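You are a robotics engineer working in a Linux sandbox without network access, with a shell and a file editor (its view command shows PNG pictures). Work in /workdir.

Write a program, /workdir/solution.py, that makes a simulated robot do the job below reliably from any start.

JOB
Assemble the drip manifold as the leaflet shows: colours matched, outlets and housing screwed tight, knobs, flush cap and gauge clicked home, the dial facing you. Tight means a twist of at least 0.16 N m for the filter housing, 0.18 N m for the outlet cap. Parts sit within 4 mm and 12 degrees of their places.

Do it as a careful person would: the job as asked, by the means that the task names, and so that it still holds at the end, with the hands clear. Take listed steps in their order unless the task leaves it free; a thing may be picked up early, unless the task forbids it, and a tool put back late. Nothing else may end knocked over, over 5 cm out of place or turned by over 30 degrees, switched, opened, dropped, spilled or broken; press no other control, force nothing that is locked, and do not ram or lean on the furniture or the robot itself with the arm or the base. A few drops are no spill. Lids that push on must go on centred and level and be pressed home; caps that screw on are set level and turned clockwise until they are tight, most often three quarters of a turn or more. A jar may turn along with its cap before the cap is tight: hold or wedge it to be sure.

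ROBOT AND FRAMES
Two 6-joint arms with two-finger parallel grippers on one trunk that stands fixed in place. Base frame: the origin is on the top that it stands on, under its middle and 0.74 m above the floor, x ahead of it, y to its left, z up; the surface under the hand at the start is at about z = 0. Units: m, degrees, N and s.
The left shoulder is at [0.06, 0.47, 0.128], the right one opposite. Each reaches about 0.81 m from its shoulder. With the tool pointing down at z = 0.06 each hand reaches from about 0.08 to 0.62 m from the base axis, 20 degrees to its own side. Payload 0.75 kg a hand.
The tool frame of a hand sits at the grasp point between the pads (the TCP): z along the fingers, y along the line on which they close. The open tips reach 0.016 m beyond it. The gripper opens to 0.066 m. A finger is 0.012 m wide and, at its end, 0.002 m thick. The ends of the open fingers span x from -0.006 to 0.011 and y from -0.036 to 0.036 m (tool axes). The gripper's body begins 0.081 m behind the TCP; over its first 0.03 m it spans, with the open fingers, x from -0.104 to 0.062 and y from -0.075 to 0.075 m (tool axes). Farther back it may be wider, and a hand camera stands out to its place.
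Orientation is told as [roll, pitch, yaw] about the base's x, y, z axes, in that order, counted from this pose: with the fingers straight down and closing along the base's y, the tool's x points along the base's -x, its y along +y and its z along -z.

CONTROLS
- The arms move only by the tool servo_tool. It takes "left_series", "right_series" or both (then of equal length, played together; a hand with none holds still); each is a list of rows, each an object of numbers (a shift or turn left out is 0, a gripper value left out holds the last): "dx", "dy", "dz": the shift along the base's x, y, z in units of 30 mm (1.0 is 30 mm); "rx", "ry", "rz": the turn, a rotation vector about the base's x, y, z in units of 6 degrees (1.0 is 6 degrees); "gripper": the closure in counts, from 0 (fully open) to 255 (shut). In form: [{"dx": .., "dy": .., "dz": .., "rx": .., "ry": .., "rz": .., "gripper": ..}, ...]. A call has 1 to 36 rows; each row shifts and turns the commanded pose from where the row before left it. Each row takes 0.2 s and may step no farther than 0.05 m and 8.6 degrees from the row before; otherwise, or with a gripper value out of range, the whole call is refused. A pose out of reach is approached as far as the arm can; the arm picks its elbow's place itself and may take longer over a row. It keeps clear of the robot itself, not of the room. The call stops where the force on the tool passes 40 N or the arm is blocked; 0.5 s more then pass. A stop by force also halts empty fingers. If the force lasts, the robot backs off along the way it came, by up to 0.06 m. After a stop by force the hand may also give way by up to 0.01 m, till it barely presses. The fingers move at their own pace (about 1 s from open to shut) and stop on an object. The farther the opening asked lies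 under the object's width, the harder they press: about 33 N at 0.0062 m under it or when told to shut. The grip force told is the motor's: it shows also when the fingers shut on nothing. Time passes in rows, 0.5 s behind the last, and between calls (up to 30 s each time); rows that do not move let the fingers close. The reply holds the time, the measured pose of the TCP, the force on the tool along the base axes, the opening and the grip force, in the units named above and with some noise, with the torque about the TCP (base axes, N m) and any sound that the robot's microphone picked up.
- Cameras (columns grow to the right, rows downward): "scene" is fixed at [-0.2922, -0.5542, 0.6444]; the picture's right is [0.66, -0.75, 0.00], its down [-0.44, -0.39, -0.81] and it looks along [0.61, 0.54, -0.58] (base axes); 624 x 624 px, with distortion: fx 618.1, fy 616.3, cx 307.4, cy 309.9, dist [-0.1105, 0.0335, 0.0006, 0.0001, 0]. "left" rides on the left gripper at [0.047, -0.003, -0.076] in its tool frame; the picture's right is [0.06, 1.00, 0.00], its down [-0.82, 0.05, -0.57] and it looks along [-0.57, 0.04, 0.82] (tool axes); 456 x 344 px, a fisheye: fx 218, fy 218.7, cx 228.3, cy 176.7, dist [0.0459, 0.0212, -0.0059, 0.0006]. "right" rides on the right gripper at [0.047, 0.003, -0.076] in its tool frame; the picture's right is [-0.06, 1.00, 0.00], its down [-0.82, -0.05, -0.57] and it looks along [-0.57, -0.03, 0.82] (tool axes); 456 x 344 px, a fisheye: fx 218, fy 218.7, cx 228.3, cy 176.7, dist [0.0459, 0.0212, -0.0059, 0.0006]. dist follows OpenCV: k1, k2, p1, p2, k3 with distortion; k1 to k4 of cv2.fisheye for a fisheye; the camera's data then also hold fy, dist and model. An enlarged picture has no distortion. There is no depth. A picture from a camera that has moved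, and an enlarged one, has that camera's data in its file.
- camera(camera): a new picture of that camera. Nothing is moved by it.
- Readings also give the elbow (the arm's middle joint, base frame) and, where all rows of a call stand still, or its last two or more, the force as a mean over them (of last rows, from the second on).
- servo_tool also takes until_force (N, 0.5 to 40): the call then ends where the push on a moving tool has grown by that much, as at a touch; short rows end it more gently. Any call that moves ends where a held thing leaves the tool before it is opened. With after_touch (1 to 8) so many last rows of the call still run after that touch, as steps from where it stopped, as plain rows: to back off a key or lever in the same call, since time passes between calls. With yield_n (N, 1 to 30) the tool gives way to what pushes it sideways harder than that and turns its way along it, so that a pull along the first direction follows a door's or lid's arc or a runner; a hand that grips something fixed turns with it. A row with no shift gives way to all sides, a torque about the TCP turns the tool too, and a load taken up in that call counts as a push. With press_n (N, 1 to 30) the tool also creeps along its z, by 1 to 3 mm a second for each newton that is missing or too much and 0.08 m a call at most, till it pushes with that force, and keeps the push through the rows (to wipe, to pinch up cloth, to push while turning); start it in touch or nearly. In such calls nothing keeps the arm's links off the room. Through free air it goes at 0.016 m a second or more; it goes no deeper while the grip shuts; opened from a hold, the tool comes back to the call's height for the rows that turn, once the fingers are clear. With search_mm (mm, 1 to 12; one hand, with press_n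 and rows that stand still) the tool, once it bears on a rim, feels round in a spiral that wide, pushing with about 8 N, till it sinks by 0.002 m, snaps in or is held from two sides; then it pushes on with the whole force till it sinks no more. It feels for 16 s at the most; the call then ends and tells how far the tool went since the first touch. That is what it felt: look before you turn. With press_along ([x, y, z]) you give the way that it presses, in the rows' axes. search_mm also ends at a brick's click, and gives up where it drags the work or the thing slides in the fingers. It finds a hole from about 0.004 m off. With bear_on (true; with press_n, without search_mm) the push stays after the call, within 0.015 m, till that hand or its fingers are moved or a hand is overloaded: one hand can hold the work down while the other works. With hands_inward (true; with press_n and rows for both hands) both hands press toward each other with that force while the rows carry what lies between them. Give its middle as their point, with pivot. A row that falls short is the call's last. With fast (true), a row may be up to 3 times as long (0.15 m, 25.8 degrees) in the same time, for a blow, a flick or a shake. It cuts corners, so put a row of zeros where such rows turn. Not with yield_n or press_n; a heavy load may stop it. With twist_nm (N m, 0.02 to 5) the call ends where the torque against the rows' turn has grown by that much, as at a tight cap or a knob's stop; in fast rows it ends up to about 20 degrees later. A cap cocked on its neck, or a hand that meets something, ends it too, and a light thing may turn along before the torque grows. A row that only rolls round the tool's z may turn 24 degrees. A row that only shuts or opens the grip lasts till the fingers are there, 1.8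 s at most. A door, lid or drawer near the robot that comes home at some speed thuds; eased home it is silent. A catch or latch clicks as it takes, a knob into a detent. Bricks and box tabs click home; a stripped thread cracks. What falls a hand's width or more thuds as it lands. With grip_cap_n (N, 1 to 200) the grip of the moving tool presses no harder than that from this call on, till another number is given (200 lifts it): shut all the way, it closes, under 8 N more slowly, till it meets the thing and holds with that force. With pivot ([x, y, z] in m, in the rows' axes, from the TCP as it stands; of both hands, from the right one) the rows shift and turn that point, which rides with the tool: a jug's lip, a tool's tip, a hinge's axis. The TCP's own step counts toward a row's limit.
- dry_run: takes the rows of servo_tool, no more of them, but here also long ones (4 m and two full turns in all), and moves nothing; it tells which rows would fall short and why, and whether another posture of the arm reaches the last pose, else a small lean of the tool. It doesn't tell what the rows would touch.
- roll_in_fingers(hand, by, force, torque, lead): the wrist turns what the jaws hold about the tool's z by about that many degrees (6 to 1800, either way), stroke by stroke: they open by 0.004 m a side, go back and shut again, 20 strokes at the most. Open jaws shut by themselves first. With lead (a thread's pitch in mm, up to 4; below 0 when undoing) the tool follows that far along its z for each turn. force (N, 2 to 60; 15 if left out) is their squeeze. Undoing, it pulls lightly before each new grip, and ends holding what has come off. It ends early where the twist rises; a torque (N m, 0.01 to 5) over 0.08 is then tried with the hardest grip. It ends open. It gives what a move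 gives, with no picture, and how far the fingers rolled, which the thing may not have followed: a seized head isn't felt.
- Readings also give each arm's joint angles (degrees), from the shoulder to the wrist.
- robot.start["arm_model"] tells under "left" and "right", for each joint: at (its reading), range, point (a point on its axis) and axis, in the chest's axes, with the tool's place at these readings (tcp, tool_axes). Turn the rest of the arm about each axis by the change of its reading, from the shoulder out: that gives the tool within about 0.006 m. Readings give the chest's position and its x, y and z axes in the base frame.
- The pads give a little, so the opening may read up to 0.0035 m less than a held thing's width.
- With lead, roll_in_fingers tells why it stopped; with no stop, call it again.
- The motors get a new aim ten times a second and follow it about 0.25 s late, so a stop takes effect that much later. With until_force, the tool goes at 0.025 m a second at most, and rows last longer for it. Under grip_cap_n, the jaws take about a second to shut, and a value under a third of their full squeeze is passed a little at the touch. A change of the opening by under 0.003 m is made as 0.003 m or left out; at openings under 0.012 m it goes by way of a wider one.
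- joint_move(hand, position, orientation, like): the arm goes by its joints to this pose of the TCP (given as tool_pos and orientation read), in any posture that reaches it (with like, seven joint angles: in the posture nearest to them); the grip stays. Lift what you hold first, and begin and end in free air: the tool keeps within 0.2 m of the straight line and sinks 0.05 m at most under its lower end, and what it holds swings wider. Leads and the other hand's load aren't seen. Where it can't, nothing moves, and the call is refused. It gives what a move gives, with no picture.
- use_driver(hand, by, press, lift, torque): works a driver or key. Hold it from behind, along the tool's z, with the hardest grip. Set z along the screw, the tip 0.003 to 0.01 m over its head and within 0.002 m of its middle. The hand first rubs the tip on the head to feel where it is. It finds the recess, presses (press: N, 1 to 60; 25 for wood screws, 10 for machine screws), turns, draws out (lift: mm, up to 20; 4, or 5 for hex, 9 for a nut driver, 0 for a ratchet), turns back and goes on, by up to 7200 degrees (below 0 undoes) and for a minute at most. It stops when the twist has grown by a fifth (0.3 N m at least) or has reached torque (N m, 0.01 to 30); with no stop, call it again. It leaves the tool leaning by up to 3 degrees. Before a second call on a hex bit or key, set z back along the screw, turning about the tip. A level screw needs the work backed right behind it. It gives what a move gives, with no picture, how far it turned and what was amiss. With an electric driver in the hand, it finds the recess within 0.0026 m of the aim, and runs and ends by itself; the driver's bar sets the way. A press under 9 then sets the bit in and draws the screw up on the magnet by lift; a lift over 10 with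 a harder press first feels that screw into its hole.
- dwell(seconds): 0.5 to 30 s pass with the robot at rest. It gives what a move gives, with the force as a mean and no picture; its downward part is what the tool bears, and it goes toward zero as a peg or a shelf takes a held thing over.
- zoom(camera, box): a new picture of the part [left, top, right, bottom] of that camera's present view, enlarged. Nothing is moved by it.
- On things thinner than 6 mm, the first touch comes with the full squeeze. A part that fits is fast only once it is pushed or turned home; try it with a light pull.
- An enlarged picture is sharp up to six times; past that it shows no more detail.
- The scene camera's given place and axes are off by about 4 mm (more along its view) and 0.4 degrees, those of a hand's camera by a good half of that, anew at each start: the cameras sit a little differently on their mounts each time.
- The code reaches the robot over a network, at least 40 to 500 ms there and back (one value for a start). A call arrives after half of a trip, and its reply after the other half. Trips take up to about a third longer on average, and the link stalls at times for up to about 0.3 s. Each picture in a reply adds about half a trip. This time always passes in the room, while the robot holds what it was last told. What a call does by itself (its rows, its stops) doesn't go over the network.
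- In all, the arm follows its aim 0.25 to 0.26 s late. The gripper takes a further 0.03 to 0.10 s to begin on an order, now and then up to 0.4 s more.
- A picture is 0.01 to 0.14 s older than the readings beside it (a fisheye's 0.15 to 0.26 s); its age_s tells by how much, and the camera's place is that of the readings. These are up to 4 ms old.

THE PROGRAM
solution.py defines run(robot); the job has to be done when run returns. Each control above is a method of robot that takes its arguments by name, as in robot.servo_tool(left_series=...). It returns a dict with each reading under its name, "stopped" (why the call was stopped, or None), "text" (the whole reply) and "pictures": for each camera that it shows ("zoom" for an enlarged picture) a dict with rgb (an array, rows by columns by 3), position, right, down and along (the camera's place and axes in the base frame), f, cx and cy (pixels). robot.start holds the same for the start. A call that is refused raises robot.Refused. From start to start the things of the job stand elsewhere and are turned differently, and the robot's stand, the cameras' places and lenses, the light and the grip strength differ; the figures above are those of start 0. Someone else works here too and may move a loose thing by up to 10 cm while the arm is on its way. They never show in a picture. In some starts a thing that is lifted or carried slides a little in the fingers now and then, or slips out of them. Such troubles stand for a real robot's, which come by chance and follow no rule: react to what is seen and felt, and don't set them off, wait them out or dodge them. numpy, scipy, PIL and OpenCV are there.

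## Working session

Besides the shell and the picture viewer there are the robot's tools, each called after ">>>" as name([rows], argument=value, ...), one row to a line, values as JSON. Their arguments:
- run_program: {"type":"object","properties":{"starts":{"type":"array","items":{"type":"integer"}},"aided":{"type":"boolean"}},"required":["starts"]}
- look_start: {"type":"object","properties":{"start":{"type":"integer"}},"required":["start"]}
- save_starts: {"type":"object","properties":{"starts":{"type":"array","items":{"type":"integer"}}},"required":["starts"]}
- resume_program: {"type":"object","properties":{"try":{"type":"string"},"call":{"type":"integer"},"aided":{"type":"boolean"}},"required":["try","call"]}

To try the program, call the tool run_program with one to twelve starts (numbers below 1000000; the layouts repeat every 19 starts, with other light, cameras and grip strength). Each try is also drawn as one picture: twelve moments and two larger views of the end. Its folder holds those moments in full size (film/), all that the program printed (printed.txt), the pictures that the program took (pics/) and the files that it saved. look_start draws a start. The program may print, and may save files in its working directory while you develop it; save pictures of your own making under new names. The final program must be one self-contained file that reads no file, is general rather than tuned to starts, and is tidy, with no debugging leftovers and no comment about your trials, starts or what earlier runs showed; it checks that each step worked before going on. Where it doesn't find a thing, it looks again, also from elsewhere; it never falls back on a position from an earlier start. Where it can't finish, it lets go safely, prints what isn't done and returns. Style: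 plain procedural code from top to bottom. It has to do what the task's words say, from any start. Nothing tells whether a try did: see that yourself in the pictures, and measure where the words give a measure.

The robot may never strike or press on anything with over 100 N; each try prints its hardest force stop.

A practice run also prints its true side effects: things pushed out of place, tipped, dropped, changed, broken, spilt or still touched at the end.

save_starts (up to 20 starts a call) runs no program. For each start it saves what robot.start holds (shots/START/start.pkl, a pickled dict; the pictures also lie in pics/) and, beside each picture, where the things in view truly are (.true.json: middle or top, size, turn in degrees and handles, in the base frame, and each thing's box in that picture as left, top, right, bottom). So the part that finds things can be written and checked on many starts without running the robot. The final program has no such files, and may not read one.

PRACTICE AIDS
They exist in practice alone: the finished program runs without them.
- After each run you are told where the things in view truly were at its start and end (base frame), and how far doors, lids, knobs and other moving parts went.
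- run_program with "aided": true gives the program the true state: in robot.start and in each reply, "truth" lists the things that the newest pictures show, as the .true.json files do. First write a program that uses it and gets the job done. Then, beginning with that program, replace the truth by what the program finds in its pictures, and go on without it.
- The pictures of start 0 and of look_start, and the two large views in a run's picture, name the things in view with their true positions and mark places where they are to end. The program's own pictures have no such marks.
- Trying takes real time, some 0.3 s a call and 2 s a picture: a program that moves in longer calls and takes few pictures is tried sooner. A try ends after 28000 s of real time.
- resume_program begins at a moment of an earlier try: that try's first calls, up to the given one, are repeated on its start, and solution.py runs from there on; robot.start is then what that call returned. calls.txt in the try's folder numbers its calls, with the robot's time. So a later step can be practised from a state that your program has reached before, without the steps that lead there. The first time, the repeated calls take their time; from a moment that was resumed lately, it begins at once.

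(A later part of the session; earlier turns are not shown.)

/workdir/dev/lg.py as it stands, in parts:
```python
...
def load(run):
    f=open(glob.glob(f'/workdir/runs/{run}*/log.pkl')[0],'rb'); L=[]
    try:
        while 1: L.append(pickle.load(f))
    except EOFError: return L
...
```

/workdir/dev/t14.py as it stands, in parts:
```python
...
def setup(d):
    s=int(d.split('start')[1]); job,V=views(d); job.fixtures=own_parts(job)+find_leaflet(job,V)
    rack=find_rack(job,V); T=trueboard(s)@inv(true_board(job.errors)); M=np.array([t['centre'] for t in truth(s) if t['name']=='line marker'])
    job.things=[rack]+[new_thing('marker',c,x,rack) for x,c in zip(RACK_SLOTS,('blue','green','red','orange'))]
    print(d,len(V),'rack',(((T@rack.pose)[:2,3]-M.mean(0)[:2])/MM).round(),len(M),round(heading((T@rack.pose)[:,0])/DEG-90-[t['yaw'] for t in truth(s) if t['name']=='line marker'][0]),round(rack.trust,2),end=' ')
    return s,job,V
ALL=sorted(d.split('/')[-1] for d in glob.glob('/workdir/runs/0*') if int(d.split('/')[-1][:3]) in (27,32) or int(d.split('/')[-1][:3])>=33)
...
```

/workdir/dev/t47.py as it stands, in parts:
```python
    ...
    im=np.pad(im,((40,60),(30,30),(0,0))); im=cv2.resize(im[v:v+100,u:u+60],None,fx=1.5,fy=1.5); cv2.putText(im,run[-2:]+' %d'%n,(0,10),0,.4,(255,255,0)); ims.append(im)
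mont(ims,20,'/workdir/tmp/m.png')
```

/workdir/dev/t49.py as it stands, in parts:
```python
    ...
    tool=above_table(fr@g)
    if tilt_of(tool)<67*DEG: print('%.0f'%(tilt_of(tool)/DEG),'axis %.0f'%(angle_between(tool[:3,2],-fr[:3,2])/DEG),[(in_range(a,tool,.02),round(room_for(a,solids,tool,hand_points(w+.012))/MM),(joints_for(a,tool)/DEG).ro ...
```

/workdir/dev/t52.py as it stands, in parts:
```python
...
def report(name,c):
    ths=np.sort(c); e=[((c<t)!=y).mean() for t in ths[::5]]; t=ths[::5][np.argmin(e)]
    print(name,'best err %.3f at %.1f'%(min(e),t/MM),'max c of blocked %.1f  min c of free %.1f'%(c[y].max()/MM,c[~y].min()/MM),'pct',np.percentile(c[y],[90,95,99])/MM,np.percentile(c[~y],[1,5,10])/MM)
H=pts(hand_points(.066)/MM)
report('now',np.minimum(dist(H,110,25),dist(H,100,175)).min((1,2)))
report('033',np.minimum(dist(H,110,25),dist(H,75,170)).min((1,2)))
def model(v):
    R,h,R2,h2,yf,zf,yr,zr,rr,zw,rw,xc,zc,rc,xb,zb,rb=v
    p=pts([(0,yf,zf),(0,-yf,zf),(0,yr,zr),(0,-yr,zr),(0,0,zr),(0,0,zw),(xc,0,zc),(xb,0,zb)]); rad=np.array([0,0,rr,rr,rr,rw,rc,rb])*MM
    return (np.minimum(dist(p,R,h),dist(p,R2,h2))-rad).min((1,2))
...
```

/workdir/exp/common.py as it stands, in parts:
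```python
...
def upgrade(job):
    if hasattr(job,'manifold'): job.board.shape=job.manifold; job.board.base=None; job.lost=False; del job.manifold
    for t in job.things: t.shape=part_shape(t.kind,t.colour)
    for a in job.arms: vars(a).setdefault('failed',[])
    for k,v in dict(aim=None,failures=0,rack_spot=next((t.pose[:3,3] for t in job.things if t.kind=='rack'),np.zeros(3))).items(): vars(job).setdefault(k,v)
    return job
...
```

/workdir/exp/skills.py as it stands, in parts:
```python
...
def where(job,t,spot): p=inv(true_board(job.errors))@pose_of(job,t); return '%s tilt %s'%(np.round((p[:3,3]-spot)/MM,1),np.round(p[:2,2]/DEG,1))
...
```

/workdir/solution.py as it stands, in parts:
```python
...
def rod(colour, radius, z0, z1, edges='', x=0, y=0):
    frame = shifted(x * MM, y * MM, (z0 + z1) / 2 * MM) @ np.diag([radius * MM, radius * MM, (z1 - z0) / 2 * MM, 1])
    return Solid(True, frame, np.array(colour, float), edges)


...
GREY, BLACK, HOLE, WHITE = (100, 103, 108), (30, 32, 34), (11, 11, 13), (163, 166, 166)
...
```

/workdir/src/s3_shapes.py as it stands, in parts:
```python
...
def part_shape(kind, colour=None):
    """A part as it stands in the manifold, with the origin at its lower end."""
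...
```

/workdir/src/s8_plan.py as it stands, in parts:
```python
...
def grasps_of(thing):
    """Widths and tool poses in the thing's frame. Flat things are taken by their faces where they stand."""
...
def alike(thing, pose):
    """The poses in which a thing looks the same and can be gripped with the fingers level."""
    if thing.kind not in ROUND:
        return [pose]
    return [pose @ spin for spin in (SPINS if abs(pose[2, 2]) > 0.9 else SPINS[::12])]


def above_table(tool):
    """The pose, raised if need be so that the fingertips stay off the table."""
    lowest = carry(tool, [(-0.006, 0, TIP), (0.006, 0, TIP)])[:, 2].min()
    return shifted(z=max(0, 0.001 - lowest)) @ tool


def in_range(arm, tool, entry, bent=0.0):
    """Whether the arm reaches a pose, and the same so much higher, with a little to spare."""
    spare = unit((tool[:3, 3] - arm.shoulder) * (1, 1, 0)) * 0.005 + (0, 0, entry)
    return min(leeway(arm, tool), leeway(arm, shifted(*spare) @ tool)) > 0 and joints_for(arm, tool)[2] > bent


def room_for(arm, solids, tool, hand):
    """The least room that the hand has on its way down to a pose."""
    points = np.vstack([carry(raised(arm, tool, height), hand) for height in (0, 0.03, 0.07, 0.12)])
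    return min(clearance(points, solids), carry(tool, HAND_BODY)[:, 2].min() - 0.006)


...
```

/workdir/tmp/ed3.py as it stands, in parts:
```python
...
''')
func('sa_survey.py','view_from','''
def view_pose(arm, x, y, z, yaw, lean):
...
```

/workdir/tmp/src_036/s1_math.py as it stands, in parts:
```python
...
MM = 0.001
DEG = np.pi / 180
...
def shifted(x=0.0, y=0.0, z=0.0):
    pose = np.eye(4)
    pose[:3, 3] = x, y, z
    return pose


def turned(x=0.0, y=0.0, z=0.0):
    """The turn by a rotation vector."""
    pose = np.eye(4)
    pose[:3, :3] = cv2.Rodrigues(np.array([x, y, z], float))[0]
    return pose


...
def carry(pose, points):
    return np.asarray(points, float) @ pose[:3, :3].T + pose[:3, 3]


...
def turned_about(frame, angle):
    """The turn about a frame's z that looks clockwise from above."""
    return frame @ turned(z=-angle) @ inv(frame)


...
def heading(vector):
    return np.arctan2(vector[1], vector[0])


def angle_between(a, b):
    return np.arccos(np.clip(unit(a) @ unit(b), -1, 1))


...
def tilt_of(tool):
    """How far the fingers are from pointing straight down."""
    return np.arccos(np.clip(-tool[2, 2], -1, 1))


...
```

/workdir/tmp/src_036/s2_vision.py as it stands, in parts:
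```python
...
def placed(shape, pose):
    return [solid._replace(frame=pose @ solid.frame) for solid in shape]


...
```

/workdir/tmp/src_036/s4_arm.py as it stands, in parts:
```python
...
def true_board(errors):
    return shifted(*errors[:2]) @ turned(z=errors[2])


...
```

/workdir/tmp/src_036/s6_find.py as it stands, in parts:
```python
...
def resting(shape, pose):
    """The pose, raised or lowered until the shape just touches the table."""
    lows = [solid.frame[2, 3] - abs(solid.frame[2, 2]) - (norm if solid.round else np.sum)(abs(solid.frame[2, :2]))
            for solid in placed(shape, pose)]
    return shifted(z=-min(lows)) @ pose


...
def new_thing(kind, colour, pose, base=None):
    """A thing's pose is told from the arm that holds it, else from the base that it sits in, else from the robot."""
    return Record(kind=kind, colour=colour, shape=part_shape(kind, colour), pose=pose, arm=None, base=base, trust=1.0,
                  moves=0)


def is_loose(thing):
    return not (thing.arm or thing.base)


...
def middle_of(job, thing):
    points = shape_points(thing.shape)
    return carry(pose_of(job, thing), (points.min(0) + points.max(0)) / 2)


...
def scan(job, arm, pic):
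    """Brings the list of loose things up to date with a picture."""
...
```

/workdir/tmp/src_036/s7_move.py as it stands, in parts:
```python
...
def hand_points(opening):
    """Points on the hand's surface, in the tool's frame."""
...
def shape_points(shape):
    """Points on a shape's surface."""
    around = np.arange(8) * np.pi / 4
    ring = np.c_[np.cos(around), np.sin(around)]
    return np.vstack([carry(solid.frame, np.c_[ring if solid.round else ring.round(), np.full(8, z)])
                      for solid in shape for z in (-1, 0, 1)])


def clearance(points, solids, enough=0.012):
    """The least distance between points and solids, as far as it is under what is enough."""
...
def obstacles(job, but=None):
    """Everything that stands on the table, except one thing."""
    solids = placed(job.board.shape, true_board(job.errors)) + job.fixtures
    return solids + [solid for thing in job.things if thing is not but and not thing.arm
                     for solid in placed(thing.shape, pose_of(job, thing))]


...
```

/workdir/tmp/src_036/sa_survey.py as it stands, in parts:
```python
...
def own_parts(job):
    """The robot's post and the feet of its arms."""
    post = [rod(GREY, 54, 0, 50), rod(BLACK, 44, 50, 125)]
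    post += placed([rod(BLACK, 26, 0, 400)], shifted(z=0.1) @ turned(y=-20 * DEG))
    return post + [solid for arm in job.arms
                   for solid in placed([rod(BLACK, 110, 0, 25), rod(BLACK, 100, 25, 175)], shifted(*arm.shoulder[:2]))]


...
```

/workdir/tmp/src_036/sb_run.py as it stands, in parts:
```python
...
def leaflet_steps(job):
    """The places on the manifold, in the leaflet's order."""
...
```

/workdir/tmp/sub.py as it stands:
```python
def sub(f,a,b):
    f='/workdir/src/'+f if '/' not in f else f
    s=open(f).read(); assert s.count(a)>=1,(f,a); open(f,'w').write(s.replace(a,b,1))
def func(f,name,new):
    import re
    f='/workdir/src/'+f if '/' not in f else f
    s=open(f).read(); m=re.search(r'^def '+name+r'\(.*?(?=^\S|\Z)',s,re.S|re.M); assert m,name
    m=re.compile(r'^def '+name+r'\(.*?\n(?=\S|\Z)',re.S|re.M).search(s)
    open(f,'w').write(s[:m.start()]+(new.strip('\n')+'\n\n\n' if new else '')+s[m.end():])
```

```bash
cd /workdir/dev && cat > t53.py <<'EOF'
exec(open('t52.py').read().split('def model')[0].replace("report('now'","#").replace("report('033'","#"))
r=norm(H[...,:2],axis=-1).reshape(len(H),-1); z=H[...,2].reshape(len(H),-1)
# lower envelope per sample: smallest r per 4 mm height bin
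E=np.full((len(H),70),1.0); zi=np.clip((z/.004).astype(int),0,69)
for n in range(len(H)): np.minimum.at(E[n],zi[n],r[n])
Z=(np.arange(70)+.5)*.004
def d2(R,h):
    a=E-R*MM; b=Z-h*MM
    return (np.hypot(np.maximum(a,0),np.maximum(b,0))+np.minimum(np.maximum(a,b),0)).min(1)
for k in (1,2,3):
    def model(v): return np.min([d2(*v[2*i:2*i+2]) for i in range(k)],0)
    def loss(v): return np.mean(np.logaddexp(0,np.where(y,1,-1)*model(v)/.003))
    res=de(loss,[(0,140),(0,260)]*k,maxiter=80,popsize=10,seed=1,tol=0); print(res.x.round(),res.fun); report('fit',model(res.x))
EOF
time python t53.py
```

```text
[112.  81.] 0.12111796746399305
fit best err 0.047 at -1.5 max c of blocked 16.7  min c of free -10.6 pct [-3.85 -1.68  4.38] [-6.3  -1.15  1.39]
[113.  77.  49. 127.] 0.10867187953433245
fit best err 0.043 at 0.7 max c of blocked 6.5  min c of free -10.9 pct [-4.59 -1.35  3.4 ] [-5.98 -0.95  1.45]
[ 49. 126. 113.  76.  72.  93.] 0.1076306987550669
fit best err 0.043 at 0.2 max c of blocked 6.2  min c of free -11.2 pct [-4.97 -1.51  3.37] [-6.12 -1.23  2.49]
real	0m33.050s
user	0m32.919s
sys	0m0.244s
```

```bash
cd /workdir && cat dev/t14.py; cat > tmp/ed.py <<'EOF'
import sys; sys.path.insert(0,'/workdir/tmp')
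from sub import *
sub('sa_survey.py',"[rod(BLACK, 110, 0, 25), rod(BLACK, 100, 25, 175)]","[rod(BLACK, 109, 0, 73), rod(BLACK, 47, 73, 135)]")
EOF
python tmp/ed.py; python build.py dev solution.py exp/common.py; ls runs/036_start35/cases | head -30
```

```text
from off import *
import collections
N={'filter screen':'screen','flow insert':'insert','filter housing':'housing','pressure gauge':'gauge','outlet cap':'cap','valve knob':'knob','flush cap':'flush cap'}
def views(d):
    d='/workdir/runs/'+d; cps=sorted(glob.glob(d+'/cp/*.pkl'),key=lambda f:int(f.split('/')[-1][:-4]))
    cp=SimpleNamespace(**pickle.load(open(cps[0],'rb'))); 
    if hasattr(cp,'manifold'): cp.board=Record()
    cp.old=cp.things; cp.things=[]; upgrade(cp); cp.board.shape=manifold_shape(cp.labels); n=int(cps[0].split('/')[-1][:-4]); V=[]
    for f in sorted(glob.glob(d+'/cases/*view.pkl')):
        if int(f.split('/')[-1][:4])>n or len(V)>=24: break
        j,arm,pic,kw=pickle.load(open(f,'rb')); arm=cp.arms[HANDS.index(arm.hand)]; cp.reply=j['reply']; place_picture(cp,arm,pic); V.append((arm,pic))
    return cp,V
def report(s,job):
    tr=[t for t in truth(s) if t['name'] in N]; T=trueboard(s)@inv(true_board(job.errors)); out=[]; E=[]; used=[]
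    things=[x for x in job.things if not x.base]
    for t in tr:
        L=[(norm(carry(T,middle_of(job,x))[:2]-t['centre'][:2]),k) for k,x in enumerate(things)]; d,k=min(L); x=things[k]
        if d>.014 or x.kind!=N[t['name']] or abs(np.arccos(np.clip(x.pose[2,2],-1,1))/DEG-t.get('tilt',0))>15: out.append(f"BAD {N[t['name']]} {t['centre'][:2]} nearest {x.kind} d={d*1e3:.0f} tilt {np.arccos(x.pose[2,2])/DEG:.0f} {x.trust:.2f}")
        else: E.append(d*1e3); used.append(k)
    lo=min(things[k].trust for k in used)
    C=collections.Counter(x.kind for x in things); want=dict(knob=4,insert=4,cap=4,screen=1,housing=1,gauge=1,stand=1,rack=1,marker=0); want['flush cap']=1
    for k in want:
        if C[k]!=want[k]: out.append(f'COUNT {k} {C[k]}: '+' '.join(f'{x.colour or ""}{x.pose[:2,3].round(2)}/{np.arccos(np.clip(x.pose[2,2],-1,1))/DEG:.0f}/{x.trust:.2f}' for j,x in enumerate(things) if x.kind==k and j not in used))
    print('err %.1f %.1f'%(np.mean(E),max(E)),'min trust %.2f'%lo,'|',' ; '.join(out),flush=True)
def setup(d):
    s=int(d.split('start')[1]); job,V=views(d); job.fixtures=own_parts(job)+find_leaflet(job,V)
    rack=find_rack(job,V); T=trueboard(s)@inv(true_board(job.errors)); M=np.array([t['centre'] for t in truth(s) if t['name']=='line marker'])
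    job.things=[rack]+[new_thing('marker',c,x,rack) for x,c in zip(RACK_SLOTS,('blue','green','red','orange'))]
    print(d,len(V),'rack',(((T@rack.pose)[:2,3]-M.mean(0)[:2])/MM).round(),len(M),round(heading((T@rack.pose)[:,0])/DEG-90-[t['yaw'] for t in truth(s) if t['name']=='line marker'][0]),round(rack.trust,2),end=' ')
    return s,job,V
ALL=sorted(d.split('/')[-1] for d in glob.glob('/workdir/runs/0*') if int(d.split('/')[-1][:3]) in (27,32) or int(d.split('/')[-1][:3])>=33)
if __name__=='__main__':
  A=sys.argv[1:]
  if A[0] in '01': A=ALL[int(A[0])::2]
  for d in A:
    s,job,V=setup(d); t1=time.time()
    for arm,pic in V: scan(job,arm,pic)
    print('t %.0f'%(time.time()-t1),end=' '); report(s,job)
0003_view.pkl
0005_view.pkl
0007_view.pkl
0009_view.pkl
0011_view.pkl
0013_view.pkl
0015_view.pkl
0017_view.pkl
0019_view.pkl
0021_view.pkl
0023_view.pkl
0025_view.pkl
0027_view.pkl
0030_view.pkl
0032_view.pkl
0034_view.pkl
0036_view.pkl
0038_view.pkl
0040_view.pkl
0042_view.pkl
0044_view.pkl
0046_view.pkl
0048_view.pkl
0050_view.pkl
0052_view.pkl
0054_view.pkl
0056_markers.pkl
0058_hover_knob.pkl
0059_look_knob.pkl
0061_look_knob.pkl
```

```bash
cd /workdir/dev && sed -i 's/len(V)>=24/len(V)>=26/; s/or int(d.split(.\/.)\[-1\]\[:3\])>=33)/or int(d.split("\/")[-1][:3])>=33 and os.path.isdir(d+"\/cp"))/' t14.py && tail -9 t14.py | head -2; (python t14.py 036_start33 036_start34 036_start35 036_start36 036_start37 036_start38 > ../tmp/a0.txt 2>&1 & python t14.py 036_start39 036_start40 036_start42 036_start43 036_start44 036_start50 > ../tmp/a1.txt 2>&1; wait); cat ../tmp/a0.txt ../tmp/a1.txt | cut -c1-330
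```

```text
    return s,job,V
ALL=sorted(d.split('/')[-1] for d in glob.glob('/workdir/runs/0*') if int(d.split('/')[-1][:3]) in (27,32) or int(d.split("/")[-1][:3])>=33 and os.path.isdir(d+"/cp"))
036_start33 26 rack [-2.  1.] 4 1 1.72 t 10 err 3.1 5.5 min trust 0.83 | COUNT gauge 3: [0.62 0.35]/90/0.61 [0.56 0.46]/90/0.58
036_start34 26 rack [ 0. -2.] 4 2 1.7 t 8 err 1.4 3.5 min trust 0.81 | 
036_start35 26 rack [-3. -2.] 4 -2 1.78 t 8 err 2.4 4.0 min trust 0.85 | 
036_start36 26 rack [-2. -3.] 4 -2 1.75 t 8 err 1.9 5.2 min trust 0.83 | 
036_start37 26 rack [-5.  1.] 4 -1 1.68 t 8 err 1.7 2.9 min trust 0.81 | COUNT knob 5: [ 0.3  -0.08]/0/0.91 [ 0.4  -0.25]/0/0.74 [0.22 0.01]/0/0.85 [0.17 0.32]/0/0.56
036_start38 26 rack [-3. -2.] 4 0 1.7 t 9 err 2.6 4.4 min trust 0.78 | 
036_start39 26 rack [-5.  1.] 4 -1 1.68 t 8 err 3.9 8.8 min trust 0.75 | COUNT flush cap 2: [0.56 0.31]/0/0.47
036_start40 26 rack [-1.  1.] 4 0 1.71 t 9 err 1.6 3.2 min trust 0.84 | COUNT cap 5: [ 0.26 -0.25]/0/0.95 [ 0.43 -0.27]/0/1.00 [0.55 0.32]/0/0.48
036_start42 26 rack [-0. -0.] 4 0 1.72 t 8 err 1.5 4.0 min trust 0.77 | 
036_start43 26 rack [-3.  2.] 4 1 1.68 t 7 err 1.4 3.2 min trust 0.84 | 
036_start44 26 rack [-1. -1.] 4 0 1.7 t 8 err 1.4 3.4 min trust 0.84 | 
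036_start50 26 rack [2. 0.] 4 0 1.75 t 9 err 2.7 4.9 min trust 0.84 | COUNT gauge 2: [0.58 0.33]/90/0.53
```

```bash
cd /workdir/dev && (timeout 570 python t16.py 036_start35 036_start37 036_start33 036_start34 036_start36 036_start38 > ../tmp/a0.txt 2>&1 & timeout 570 python t16.py 036_start39 036_start40 036_start42 036_start43 036_start44 036_start50 > ../tmp/a1.txt 2>&1; wait); cat ../tmp/a0.txt ../tmp/a1.txt | sed -E 's/ 26 rack.* 1\.[0-9]+ / /; s/\|kno.*\|scr/|scr/' | cut -c1-420
```

```text
036_start35 35 21 |scr l/0/0/0 |hou LOOK LOOK LOOK LOOK LOOK LOOK LOOK LOOK LOOK LOOK LOOK LOOK LOOK LOOK FAIL |flu l/0/0/1 |gau l/45/45/20 (yaw 90 room 12) l/8/8/12 (yaw -0 room 12) |mar r/38/38/14 |mar r/23/23/6 |mar r/15/15/3 |mar r/15/15/3
036_start37 37 50 |scr l/0/0/0 |hou l*/44/52/23 l/0/0/1 (290) |flu l/0/0/11 |gau r*/0/0/1 r*/0/0/0 r*/0/0/0 r*/0/0/0 r*/0/0/0 r*/0/0/0 r*/0/0/0 r*/0/0/0 r*/0/0/0 r*/0/0/0 r*/0/0/0 r*/0/0/0 r*/0/0/0 r*/0/0/0 r*/0/0/0 r*/0/0/0 FAIL |mar r/53/52/27 |mar r/38/38/14 |mar r/23/23/6 |mar r/15/15/3
036_start33 33 19 |scr l/0/0/0 |hou l*/44/52/23 l/0/0/1 (300) |flu l/0/0/10 |gau l*/8/8/5 l/45/45/21 (yaw 90 room 10) l/8/8/15 (yaw 0 room 12) |mar r/38/38/14 |mar r/23/23/6 |mar r/15/15/3 |mar r/15/15/3
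036_start34 34 15 |scr l/0/0/0 |hou l*/44/52/23 l/0/0/1 (290) |flu l/0/0/10 |gau l/45/45/21 (yaw 90 room 10) l/7/7/12 (yaw -0 room 12) |mar r/53/52/27 |mar r/38/38/14 |mar r/23/23/6 |mar r/15/15/3
036_start36 36 13 |scr l/0/0/0 |hou l*/44/52/24 l/0/0/0 (300) |flu l/0/0/10 |gau l/45/45/21 (yaw 90 room 10) l/8/8/15 (yaw -0 room 12) |mar r/45/45/20 |mar r/23/23/6 |mar r/15/15/4 |mar r/15/15/3
036_start38 38 44 |scr l/0/0/0 |hou l*/36/60/24 l/0/0/1 (290) |flu l/0/0/11 |gau LOOK LOOK LOOK LOOK LOOK LOOK LOOK LOOK LOOK LOOK LOOK LOOK LOOK LOOK FAIL |mar r/30/30/10 |mar r/15/15/3 |mar r/15/15/3 |mar r/15/15/3
036_start39 39 16 |scr l/0/0/0 |hou l*/44/52/24 l/0/0/1 (290) |flu l/0/0/11 |gau l/45/45/21 (yaw 90 room 10) l/15/15/18 (yaw -0 room 12) |mar r/23/23/6 |mar r/15/15/3 |mar r/15/15/3 |mar r/15/15/3
036_start40 40 22 |scr l/8/8/1 |hou LOOK LOOK LOOK LOOK LOOK LOOK LOOK LOOK LOOK LOOK LOOK LOOK LOOK LOOK FAIL |flu l/0/0/1 |gau l/38/52/21 (yaw 90 room 12) l/8/8/12 (yaw -0 room 12) |mar r/38/38/14 |mar r/23/23/6 |mar r/15/15/3 |mar r/15/15/3
036_start42 42 15 |scr l/0/0/0 |hou l*/44/52/23 l/0/0/1 (300) |flu l/0/0/11 |gau l*/0/0/0 l/45/45/21 (yaw 90 room 10) l/8/8/15 (yaw 0 room 12) |mar r/45/45/20 |mar r/23/23/6 |mar r/15/15/3 |mar r/15/15/3
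036_start43 43 14 |scr l/0/0/0 |hou l*/44/52/24 l/0/0/1 (290) |flu l/0/0/10 |gau l/45/45/22 (yaw 90 room 10) l/7/7/12 (yaw -0 room 12) |mar r/53/52/27 |mar r/38/38/14 |mar r/23/23/6 |mar r/15/15/3
036_start44 44 17 |scr l/0/0/0 |hou l*/44/52/27 l/0/0/0 (300) |flu l/0/0/11 |gau l*/0/0/1 l/45/45/21 (yaw 90 room 10) l/7/7/12 (yaw -0 room 12) |mar r/38/38/14 |mar r/23/23/6 |mar r/15/15/3 |mar r/15/15/3
036_start50 50 18 |scr l/8/8/1 |hou l*/36/60/25 l/15/15/4 (140) |flu l/8/8/12 |gau l*/0/0/0 r/38/52/21 (yaw -80 room 11) r/23/23/8 (yaw -0 room 12) |mar r/23/23/6 |mar r/15/15/3 |mar r/15/15/3 |mar r/15/15/3
```

```bash
cd /workdir; grep -E "CHECKPOINT STEP|TROUBLE|TAKE" runs/036_start37/dev.txt | tail -22 | cut -c1-150; cat runs/036_start37/printed.txt
```

```text
#634 CHECKPOINT STEP 13 housing t 2315 cpu 55
#634 TAKE None housing left [0.39 0.49 0.03] cost 23.17 tilts 43.50 52.50 room 12.00 t 1183.50
#649 TAKE None housing left [0.4 0.4 0. ] cost 0.52 tilts 0.00 0.00 room 12.00 t 1208.80
#707 CHECKPOINT STEP 14 flush cap t 2618 cpu 58
#707 TAKE None flush cap left [0.31 0.31 0.  ] cost 10.61 tilts 0.00 0.00 room 2.30 t 1335.00
#727 CHECKPOINT STEP 15 gauge t 2704 cpu 61
#727 TAKE None gauge right [ 0.18 -0.02  0.01] cost 1.12 tilts 0.00 0.00 room 12.00 t 1371.20
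#743 TAKE None gauge right [ 0.18 -0.02  0.01] cost 0.33 tilts 0.00 0.00 room 12.00 t 1401.30
#758 TAKE None gauge right [ 0.18 -0.02  0.01] cost 0.32 tilts 0.00 0.00 room 12.00 t 1423.70
#773 TAKE None gauge right [ 0.18 -0.02  0.01] cost 0.33 tilts 0.00 0.00 room 12.00 t 1446.50
#788 TAKE None gauge right [ 0.18 -0.02  0.01] cost 0.33 tilts 0.00 0.00 room 12.00 t 1469.10
#803 TAKE None gauge right [ 0.18 -0.02  0.01] cost 0.32 tilts 0.00 0.00 room 12.00 t 1491.90
#818 TAKE None gauge right [ 0.18 -0.02  0.01] cost 0.32 tilts 0.00 0.00 room 12.00 t 1514.40
#833 TAKE None gauge right [ 0.18 -0.02  0.01] cost 0.32 tilts 0.00 0.00 room 12.00 t 1537.10
#848 TAKE None gauge right [ 0.18 -0.02  0.01] cost 0.33 tilts 0.00 0.00 room 12.00 t 1559.20
#863 TAKE None gauge right [ 0.18 -0.02  0.01] cost 0.32 tilts 0.00 0.00 room 12.00 t 1581.30
#878 TAKE None gauge right [ 0.18 -0.02  0.01] cost 0.32 tilts 0.00 0.00 room 12.00 t 1603.50
#893 TAKE None gauge right [ 0.18 -0.02  0.01] cost 0.32 tilts 0.00 0.00 room 12.00 t 1625.40
#908 TAKE None gauge right [ 0.18 -0.02  0.01] cost 0.33 tilts 0.00 0.00 room 12.00 t 1647.50
#923 TAKE None gauge right [ 0.18 -0.02  0.01] cost 0.32 tilts 0.00 0.00 room 12.00 t 1670.00
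#938 TAKE None gauge right [ 0.18 -0.02  0.01] cost 0.33 tilts 0.00 0.00 room 12.00 t 1692.40
#953 TAKE None gauge right [ 0.18 -0.02  0.01] cost 0.32 tilts 0.00 0.00 room 12.00 t 1714.90
what was taken for the knob does not look like it; trying again
Giving up: the gauge could not be fitted.
Not done: gauge, green marker, orange marker, blue marker, red marker.
```

```bash
cd /workdir/dev && cat > t54.py <<'EOF'
from t14 import *
d,kind=sys.argv[1:3]
s,job,V=setup(d)
for arm,pic in V: scan(job,arm,pic)
order=[p.kind for p in leaflet_steps(job)]
job.things=[t for t in job.things if t.kind not in order[:order.index(kind)] or t.trust<.6]
print()
for t in job.things:
    if is_loose(t): print(t.kind,t.pose[:3,3],t.pose[:3,2],round(t.trust,2))
t=max([t for t in job.things if t.kind==kind],key=lambda t:t.trust); print(true_board(job.errors)[:3,3])
solids=obstacles(job,t)
def worst(a,tool,hand):
    r=[room_for(a,[so],tool,hand) for so in solids]; k=np.argmin(r); return round(r[k]/MM), solids[k].frame[:3,3].round(2).tolist()
for w,g in grasps_of(t):
  for fr in alike(t,t.pose):
    tool=above_table(fr@g)
    if tilt_of(tool)<67*DEG: print('w %.0f tilt %.0f'%(w/MM,tilt_of(tool)/DEG),'axis %.0f'%(angle_between(tool[:3,2],-fr[:3,2])/DEG),[(a.hand[0],worst(a,tool,hand_points(w+.012))) for a in job.arms if in_range(a,tool,.02)])
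EOF
python t54.py 036_start35 housing; python t54.py 036_start40 housing; python t54.py 036_start38 gauge | grep -v "\[\]"
```

```text
036_start35 26 rack [-3. -2.] 4 -2 1.78 
rack [ 0.34 -0.38  0.  ] [0. 0. 1.] 1.78
stand [0.27 0.2  0.  ] [0. 0. 1.] 1.05
gauge [0.31 0.44 0.01] [ 0.17 -0.98  0.  ] 1.07
flush cap [0.39 0.3  0.  ] [0. 0. 1.] 0.89
housing [0.17 0.34 0.03] [ 0.53  0.84 -0.1 ] 1.05
[0.45 0.01 0.  ]
w 46 tilt 17 axis 112 [('l', (-2, [0.06, 0.47, 0.04]))]
w 46 tilt 9 axis 105 [('l', (-2, [0.06, 0.47, 0.04]))]
w 46 tilt 2 axis 97 [('l', (-1, [0.06, 0.47, 0.04]))]
w 46 tilt 6 axis 90 [('l', (-2, [0.06, 0.47, 0.04]))]
w 46 tilt 14 axis 82 [('l', (-5, [0.06, 0.47, 0.04]))]
w 46 tilt 21 axis 75 [('l', (-6, [0.06, 0.47, 0.04]))]
w 46 tilt 29 axis 68 [('l', (-6, [0.06, 0.47, 0.04]))]
w 46 tilt 36 axis 60 [('l', (-6, [0.06, 0.47, 0.04]))]
w 46 tilt 44 axis 53 [('l', (-6, [0.06, 0.47, 0.04]))]
w 46 tilt 51 axis 45 [('l', (-6, [0.06, 0.47, 0.04]))]
w 46 tilt 58 axis 38 [('l', (-6, [0.06, 0.47, 0.04]))]
w 46 tilt 66 axis 30 [('l', (-6, [0.06, 0.47, 0.04]))]
w 46 tilt 66 axis 30 [('l', (-35, [0.43, -0.02, 0.01]))]
w 46 tilt 58 axis 38 [('l', (-17, [0.43, -0.02, 0.01]))]
w 46 tilt 51 axis 45 [('l', (-6, [0.06, 0.47, 0.04]))]
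w 46 tilt 44 axis 53 [('l', (-6, [0.06, 0.47, 0.04]))]
w 46 tilt 36 axis 60 [('l', (-6, [0.06, 0.47, 0.04]))]
w 46 tilt 29 axis 68 [('l', (-6, [0.06, 0.47, 0.04]))]
w 46 tilt 21 axis 75 [('l', (-6, [0.06, 0.47, 0.04]))]
w 46 tilt 14 axis 83 [('l', (-5, [0.06, 0.47, 0.04]))]
w 46 tilt 6 axis 90 [('l', (-2, [0.06, 0.47, 0.04]))]
w 46 tilt 2 axis 97 [('l', (-1, [0.06, 0.47, 0.04]))]
w 46 tilt 9 axis 105 [('l', (-2, [0.06, 0.47, 0.04]))]
w 46 tilt 16 axis 112 [('l', (-2, [0.06, 0.47, 0.04]))]
036_start40 26 rack [-1.  1.] 4 0 1.71 
rack [ 0.39 -0.35  0.  ] [0. 0. 1.] 1.71
stand [0.27 0.2  0.  ] [0. 0. 1.] 1.03
gauge [0.19 0.08 0.01] [0.68 0.74 0.  ] 1.05
housing [0.52 0.26 0.03] [-0.42  0.9  -0.1 ] 1.0
flush cap [0.1  0.32 0.  ] [0. 0. 1.] 0.85
cap [0.55 0.32 0.  ] [0. 0. 1.] 0.48
[0.44 0.01 0.  ]
w 46 tilt 17 axis 112 [('l', (1, [0.55, 0.32, 0.01]))]
w 46 tilt 9 axis 105 [('l', (0, [0.55, 0.32, 0.01]))]
w 46 tilt 2 axis 97 [('l', (0, [0.55, 0.32, 0.01]))]
w 46 tilt 6 axis 90 [('l', (0, [0.55, 0.32, 0.01]))]
w 46 tilt 14 axis 82 [('l', (0, [0.55, 0.32, 0.01]))]
w 46 tilt 21 axis 75 [('l', (0, [0.55, 0.32, 0.01]))]
w 46 tilt 29 axis 68 [('l', (0, [0.55, 0.32, 0.01]))]
w 46 tilt 36 axis 60 [('l', (0, [0.55, 0.32, 0.01]))]
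w 46 tilt 44 axis 53 [('l', (-1, [0.55, 0.32, 0.01]))]
w 46 tilt 51 axis 45 [('l', (-2, [0.55, 0.32, 0.01]))]
w 46 tilt 58 axis 38 [('l', (-2, [0.55, 0.32, 0.01]))]
w 46 tilt 66 axis 30 [('l', (-4, [0.43, -0.02, 0.01]))]
w 46 tilt 66 axis 30 [('l', (-35, [0.43, -0.02, 0.01]))]
w 46 tilt 58 axis 38 [('l', (-17, [0.43, -0.02, 0.01]))]
w 46 tilt 51 axis 45 [('l', (-2, [0.55, 0.32, 0.01]))]
w 46 tilt 44 axis 53 [('l', (-1, [0.55, 0.32, 0.01]))]
w 46 tilt 36 axis 60 [('l', (0, [0.55, 0.32, 0.01]))]
w 46 tilt 29 axis 68 [('l', (0, [0.55, 0.32, 0.01]))]
w 46 tilt 21 axis 75 [('l', (0, [0.55, 0.32, 0.01]))]
w 46 tilt 14 axis 83 [('l', (0, [0.55, 0.32, 0.01]))]
w 46 tilt 6 axis 90 [('l', (0, [0.55, 0.32, 0.01]))]
w 46 tilt 2 axis 97 [('l', (0, [0.55, 0.32, 0.01]))]
w 46 tilt 9 axis 105 [('l', (0, [0.55, 0.32, 0.01]))]
w 46 tilt 16 axis 112 [('l', (1, [0.55, 0.32, 0.01]))]
036_start38 26 rack [-3. -2.] 4 0 1.7 
rack [ 0.33 -0.3   0.  ] [0. 0. 1.] 1.7
gauge [0.27 0.25 0.01] [-0.34  0.94  0.  ] 1.06
stand [0.22 0.24 0.  ] [0. 0. 1.] 0.98
[0.4  0.02 0.  ]
w 44 tilt 60 axis 150 [('l', (-36, [0.39, -0.01, 0.01]))]
w 44 tilt 52 axis 142 [('l', (-18, [0.39, -0.01, 0.01]))]
w 44 tilt 45 axis 135 [('l', (-8, [0.22, 0.24, 0.01]))]
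w 44 tilt 38 axis 127 [('l', (-6, [0.22, 0.24, 0.01]))]
w 44 tilt 30 axis 120 [('l', (-4, [0.22, 0.24, 0.01]))]
w 44 tilt 23 axis 112 [('l', (-3, [0.22, 0.24, 0.01]))]
w 44 tilt 15 axis 105 [('l', (-3, [0.22, 0.24, 0.01]))]
w 44 tilt 7 axis 97 [('l', (-2, [0.22, 0.24, 0.01]))]
w 44 tilt 0 axis 90 [('l', (-2, [0.22, 0.24, 0.01]))]
w 44 tilt 8 axis 82 [('l', (-2, [0.22, 0.24, 0.01]))]
w 44 tilt 15 axis 75 [('l', (-1, [0.22, 0.24, 0.01]))]
w 44 tilt 23 axis 68 [('l', (0, [0.22, 0.24, 0.01]))]
w 44 tilt 30 axis 60 [('l', (0, [0.22, 0.24, 0.01]))]
w 44 tilt 38 axis 53 [('l', (0, [0.22, 0.24, 0.01]))]
w 44 tilt 45 axis 45 [('l', (0, [0.22, 0.24, 0.01]))]
w 44 tilt 52 axis 38 [('l', (0, [0.22, 0.24, 0.01]))]
w 44 tilt 60 axis 30 [('l', (-36, [0.39, -0.01, 0.01]))]
w 44 tilt 52 axis 38 [('l', (-18, [0.39, -0.01, 0.01]))]
w 44 tilt 45 axis 45 [('l', (0, [0.22, 0.24, 0.01]))]
w 44 tilt 38 axis 53 [('l', (0, [0.22, 0.24, 0.01]))]
w 44 tilt 30 axis 60 [('l', (0, [0.22, 0.24, 0.01]))]
w 44 tilt 23 axis 68 [('l', (0, [0.22, 0.24, 0.01]))]
w 44 tilt 15 axis 75 [('l', (-1, [0.22, 0.24, 0.01]))]
w 44 tilt 8 axis 83 [('l', (-2, [0.22, 0.24, 0.01]))]
w 44 tilt 0 axis 90 [('l', (-2, [0.22, 0.24, 0.01]))]
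w 44 tilt 8 axis 97 [('l', (-2, [0.22, 0.24, 0.01]))]
w 44 tilt 15 axis 105 [('l', (-3, [0.22, 0.24, 0.01]))]
w 44 tilt 23 axis 112 [('l', (-3, [0.22, 0.24, 0.01]))]
w 44 tilt 30 axis 120 [('l', (-4, [0.22, 0.24, 0.01]))]
w 44 tilt 38 axis 127 [('l', (-6, [0.22, 0.24, 0.01]))]
w 44 tilt 45 axis 135 [('l', (-8, [0.22, 0.24, 0.01]))]
w 20 tilt 60 axis 150 [('l', (-36, [0.39, -0.01, 0.01]))]
w 20 tilt 52 axis 142 [('l', (-18, [0.39, -0.01, 0.01]))]
w 20 tilt 45 axis 135 [('l', (-7, [0.39, -0.01, 0.01]))]
w 20 tilt 38 axis 127 [('l', (0, [0.22, 0.24, 0.01]))]
w 20 tilt 30 axis 120 [('l', (0, [0.22, 0.24, 0.01]))]
w 20 tilt 23 axis 112 [('l', (0, [0.22, 0.24, 0.01]))]
w 20 tilt 15 axis 105 [('l', (-1, [0.22, 0.24, 0.01]))]
w 20 tilt 7 axis 97 [('l', (-1, [0.22, 0.24, 0.01]))]
w 20 tilt 0 axis 90 [('l', (-1, [0.22, 0.24, 0.01]))]
w 20 tilt 8 axis 82 [('l', (-1, [0.22, 0.24, 0.01]))]
w 20 tilt 15 axis 75 [('l', (-2, [0.22, 0.24, 0.01]))]
w 20 tilt 23 axis 68 [('l', (-2, [0.22, 0.24, 0.01]))]
w 20 tilt 23 axis 68 [('l', (-2, [0.22, 0.24, 0.01]))]
w 20 tilt 15 axis 75 [('l', (-2, [0.22, 0.24, 0.01]))]
w 20 tilt 8 axis 83 [('l', (-1, [0.22, 0.24, 0.01]))]
w 20 tilt 0 axis 90 [('l', (-1, [0.22, 0.24, 0.01]))]
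w 20 tilt 8 axis 97 [('l', (-1, [0.22, 0.24, 0.01]))]
w 20 tilt 15 axis 105 [('l', (-1, [0.22, 0.24, 0.01]))]
w 20 tilt 23 axis 112 [('l', (0, [0.22, 0.24, 0.01]))]
w 20 tilt 30 axis 120 [('l', (0, [0.22, 0.24, 0.01]))]
w 20 tilt 38 axis 127 [('l', (0, [0.22, 0.24, 0.01]))]
w 20 tilt 45 axis 135 [('l', (1, [0.22, 0.24, 0.01]))]
w 20 tilt 52 axis 142 [('l', (1, [0.39, -0.01, 0.01]))]
```

```bash
cd /workdir/dev && cat > t55.py <<'EOF'
from t14 import *
seen=set()
for d in ALL[::-1]:
    s=int(d.split('start')[1])%19
    if s in seen or s%2!=int(sys.argv[1]): continue
    seen.add(s); s,job,V=setup(d)
    for arm,pic in V: scan(job,arm,pic)
    job.things=[t for t in job.things if t.trust>.7]; out=[]
    for t in job.things:
        if is_loose(t) and t.kind not in('rack','stand'):
            P=carry(t.pose,shape_points(t.shape)); o={'board':placed(job.board.shape,true_board(job.errors)),'fix':job.fixtures}
            for k,u in enumerate(job.things):
                if u is not t and is_loose(u): o[u.kind+str(k)]=placed(u.shape,u.pose)
            c,n=min((clearance(P,v,.05),k) for k,v in o.items())
            out.append((round(c/MM),t.kind,n.rstrip('0123456789')))
    print(s%19,sorted(out)[:7],flush=True)
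    pickle.dump(None,open('/dev/null','wb'))
    import hooks; job.robot=None; f=open(f'/workdir/tmp/lay{s%19}.pkl','wb'); hooks.P(f).dump({k:v for k,v in vars(job).items() if k not in('robot','old')}); f.close()
EOF
(python t55.py 0 > ../tmp/a0.txt 2>&1 & python t55.py 1 > ../tmp/a1.txt 2>&1; wait); cat ../tmp/a0.txt ../tmp/a1.txt | sed -E 's/.* rack .* 1\.[0-9]+ //; s/[\x27(),]//g' | sort -n | cut -c1-230
```

```text
0 [1 gauge stand 23 insert stand 25 cap insert 25 insert cap 30 cap board 35 insert knob 35 knob insert]
1 [31 insert cap 32 cap insert 38 cap insert 38 insert cap 39 knob fix 41 flush cap gauge 42 gauge flush cap]
2 [24 cap board 26 insert board 31 knob cap 33 flush cap fix 34 insert stand 35 gauge stand 42 screen board]
3 [26 insert board 29 insert board 30 cap board 34 housing board 36 insert housing 37 screen stand 41 flush cap housing]
4 [28 insert knob 28 knob knob 28 knob knob 31 cap insert 31 insert knob 31 knob insert 33 cap board]
5 [2 gauge stand 18 housing gauge 34 cap fix 35 insert housing 39 knob stand 43 flush cap board 44 knob board]
6 [29 flush cap board 31 insert stand 32 cap board 32 insert knob 32 knob insert 33 insert stand 36 housing fix]
7 [23 gauge stand 37 insert rack 38 knob knob 38 knob knob 39 screen board 41 insert fix 46 knob fix]
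8 [22 insert knob 22 knob insert 28 insert insert 31 flush cap fix 33 cap board 33 cap cap 33 cap cap]
9 [25 knob board 32 knob screen 32 screen knob 34 insert screen 36 flush cap knob 36 housing cap 36 knob rack]
10 [19 insert board 27 cap stand 29 cap board 34 insert screen 34 screen insert 40 flush cap stand 48 knob knob]
11 [3 gauge stand 18 cap fix 26 knob board 27 insert board 29 cap knob 31 insert rack 34 knob cap]
12 [25 flush cap board 34 insert rack 35 insert board 37 insert cap 38 cap cap 38 cap cap 38 cap insert]
13 [25 knob rack 28 cap board 29 insert cap 30 cap insert 31 insert knob 31 knob insert 45 gauge knob]
14 [5 gauge stand 25 knob board 27 insert knob 27 knob rack 29 insert fix 42 screen fix 43 insert stand]
15 [24 knob cap 25 cap knob 26 cap board 29 cap insert 29 insert cap 32 housing board 33 insert stand]
16 [23 cap stand 28 gauge insert 28 insert gauge 31 housing fix 35 knob rack 35 screen stand 37 cap screen]
17 [30 knob rack 31 cap insert 31 insert cap 32 cap gauge 32 gauge cap 33 cap cap 36 cap cap]
18 [24 insert screen 24 screen insert 30 insert knob 30 knob insert 31 flush cap stand 33 cap knob 33 knob cap]
```

```bash
cd /workdir/dev && cat > t56.py <<'EOF'
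from off import *
for s in range(19):
    job=upgrade(SimpleNamespace(**pickle.load(open(f'/workdir/tmp/lay{s}.pkl','rb'))))
    g=[t for t in job.things if t.kind=='gauge'][0]; st=[t for t in job.things if t.kind=='stand'][0]
    print(s,st.pose[:2,3],round(heading(st.pose[:,0])/DEG),'dist %.0f'%(norm((middle_of(job,g)-st.pose[:3,3])[:2])/MM),end=' | ')
print()
rng=np.random.default_rng(0); stand=part_shape('stand'); sh=part_shape('gauge'); rest=resting(sh,turned(y=-90*DEG)); g=new_thing('gauge',None,rest); P=shape_points(sh)
G=[(w,gr) for w,gr in grasps_of(g) if tilt_of(rest@gr)<47*DEG]
extra=[(.044,inv(rest)@turned_about(shifted(*carry(rest,(0,0,.045))),a*DEG)@rest@gr) for w,gr in G if w>.04 and tilt_of(rest@gr)<DEG for a in range(-60,61,15) if a]
extra=[(w,gr) for w,gr in extra if clearance(carry(gr,hand_points(w+.004)),sh)>0]; print(len(extra))
R=[]
while len(R)<200:
    pose=shifted(*rng.uniform(-.1,.1,2))@turned(z=rng.uniform(0,6.3))@rest
    c=clearance(carry(pose,P),stand,.05)
    if not 0<c<.006 or clearance(carry(pose,[(0,0,z) for z in np.arange(0,.06,.005)]),stand)<.004: continue
    R.append([max(clearance(carry(above_table(pose@gr),hand_points(w+gap)),stand) for w,gr in GG)/MM for GG in (G,G+extra) for gap in (.012,.008)])
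R=np.array(R); print(np.percentile(R,[0,2,5,10,20,30],axis=0))
EOF
python t56.py
```

```text
0 [0.22 0.24] -5 dist 56 | 1 [0.27 0.19] 0 dist 290 | 2 [0.27 0.2 ] 0 dist 103 | 3 [0.27 0.19] 0 dist 382 | 4 [0.27 0.2 ] 0 dist 117 | 5 [0.27 0.25] 0 dist 54 | 6 [0.22 0.24] 2 dist 114 | 7 [0.27 0.19] 0 dist 85 | 8 [0.22 0.25] 5 dist 233 | 9 [0.27 0.2 ] -2 dist 245 | 10 [0.27 0.2 ] 0 dist 199 | 11 [0.22 0.2 ] 95 dist 56 | 12 [0.28 0.2 ] 0 dist 146 | 13 [0.27 0.19] 0 dist 184 | 14 [0.27 0.19] 0 dist 60 | 15 [0.27 0.25] 2 dist 231 | 16 [0.27 0.2 ] -5 dist 217 | 17 [0.27 0.2 ] 0 dist 167 | 18 [0.28 0.24] 0 dist 284 | 
12
[[-5.74 -5.48 -1.61 -0.57]
 [-4.62 -3.48  2.79  2.93]
 [-1.72 -0.34  7.7   8.17]
 [ 1.14  2.51 10.98 10.21]
 [ 6.3   7.2  12.   12.  ]
 [12.   12.   12.   12.  ]]
```

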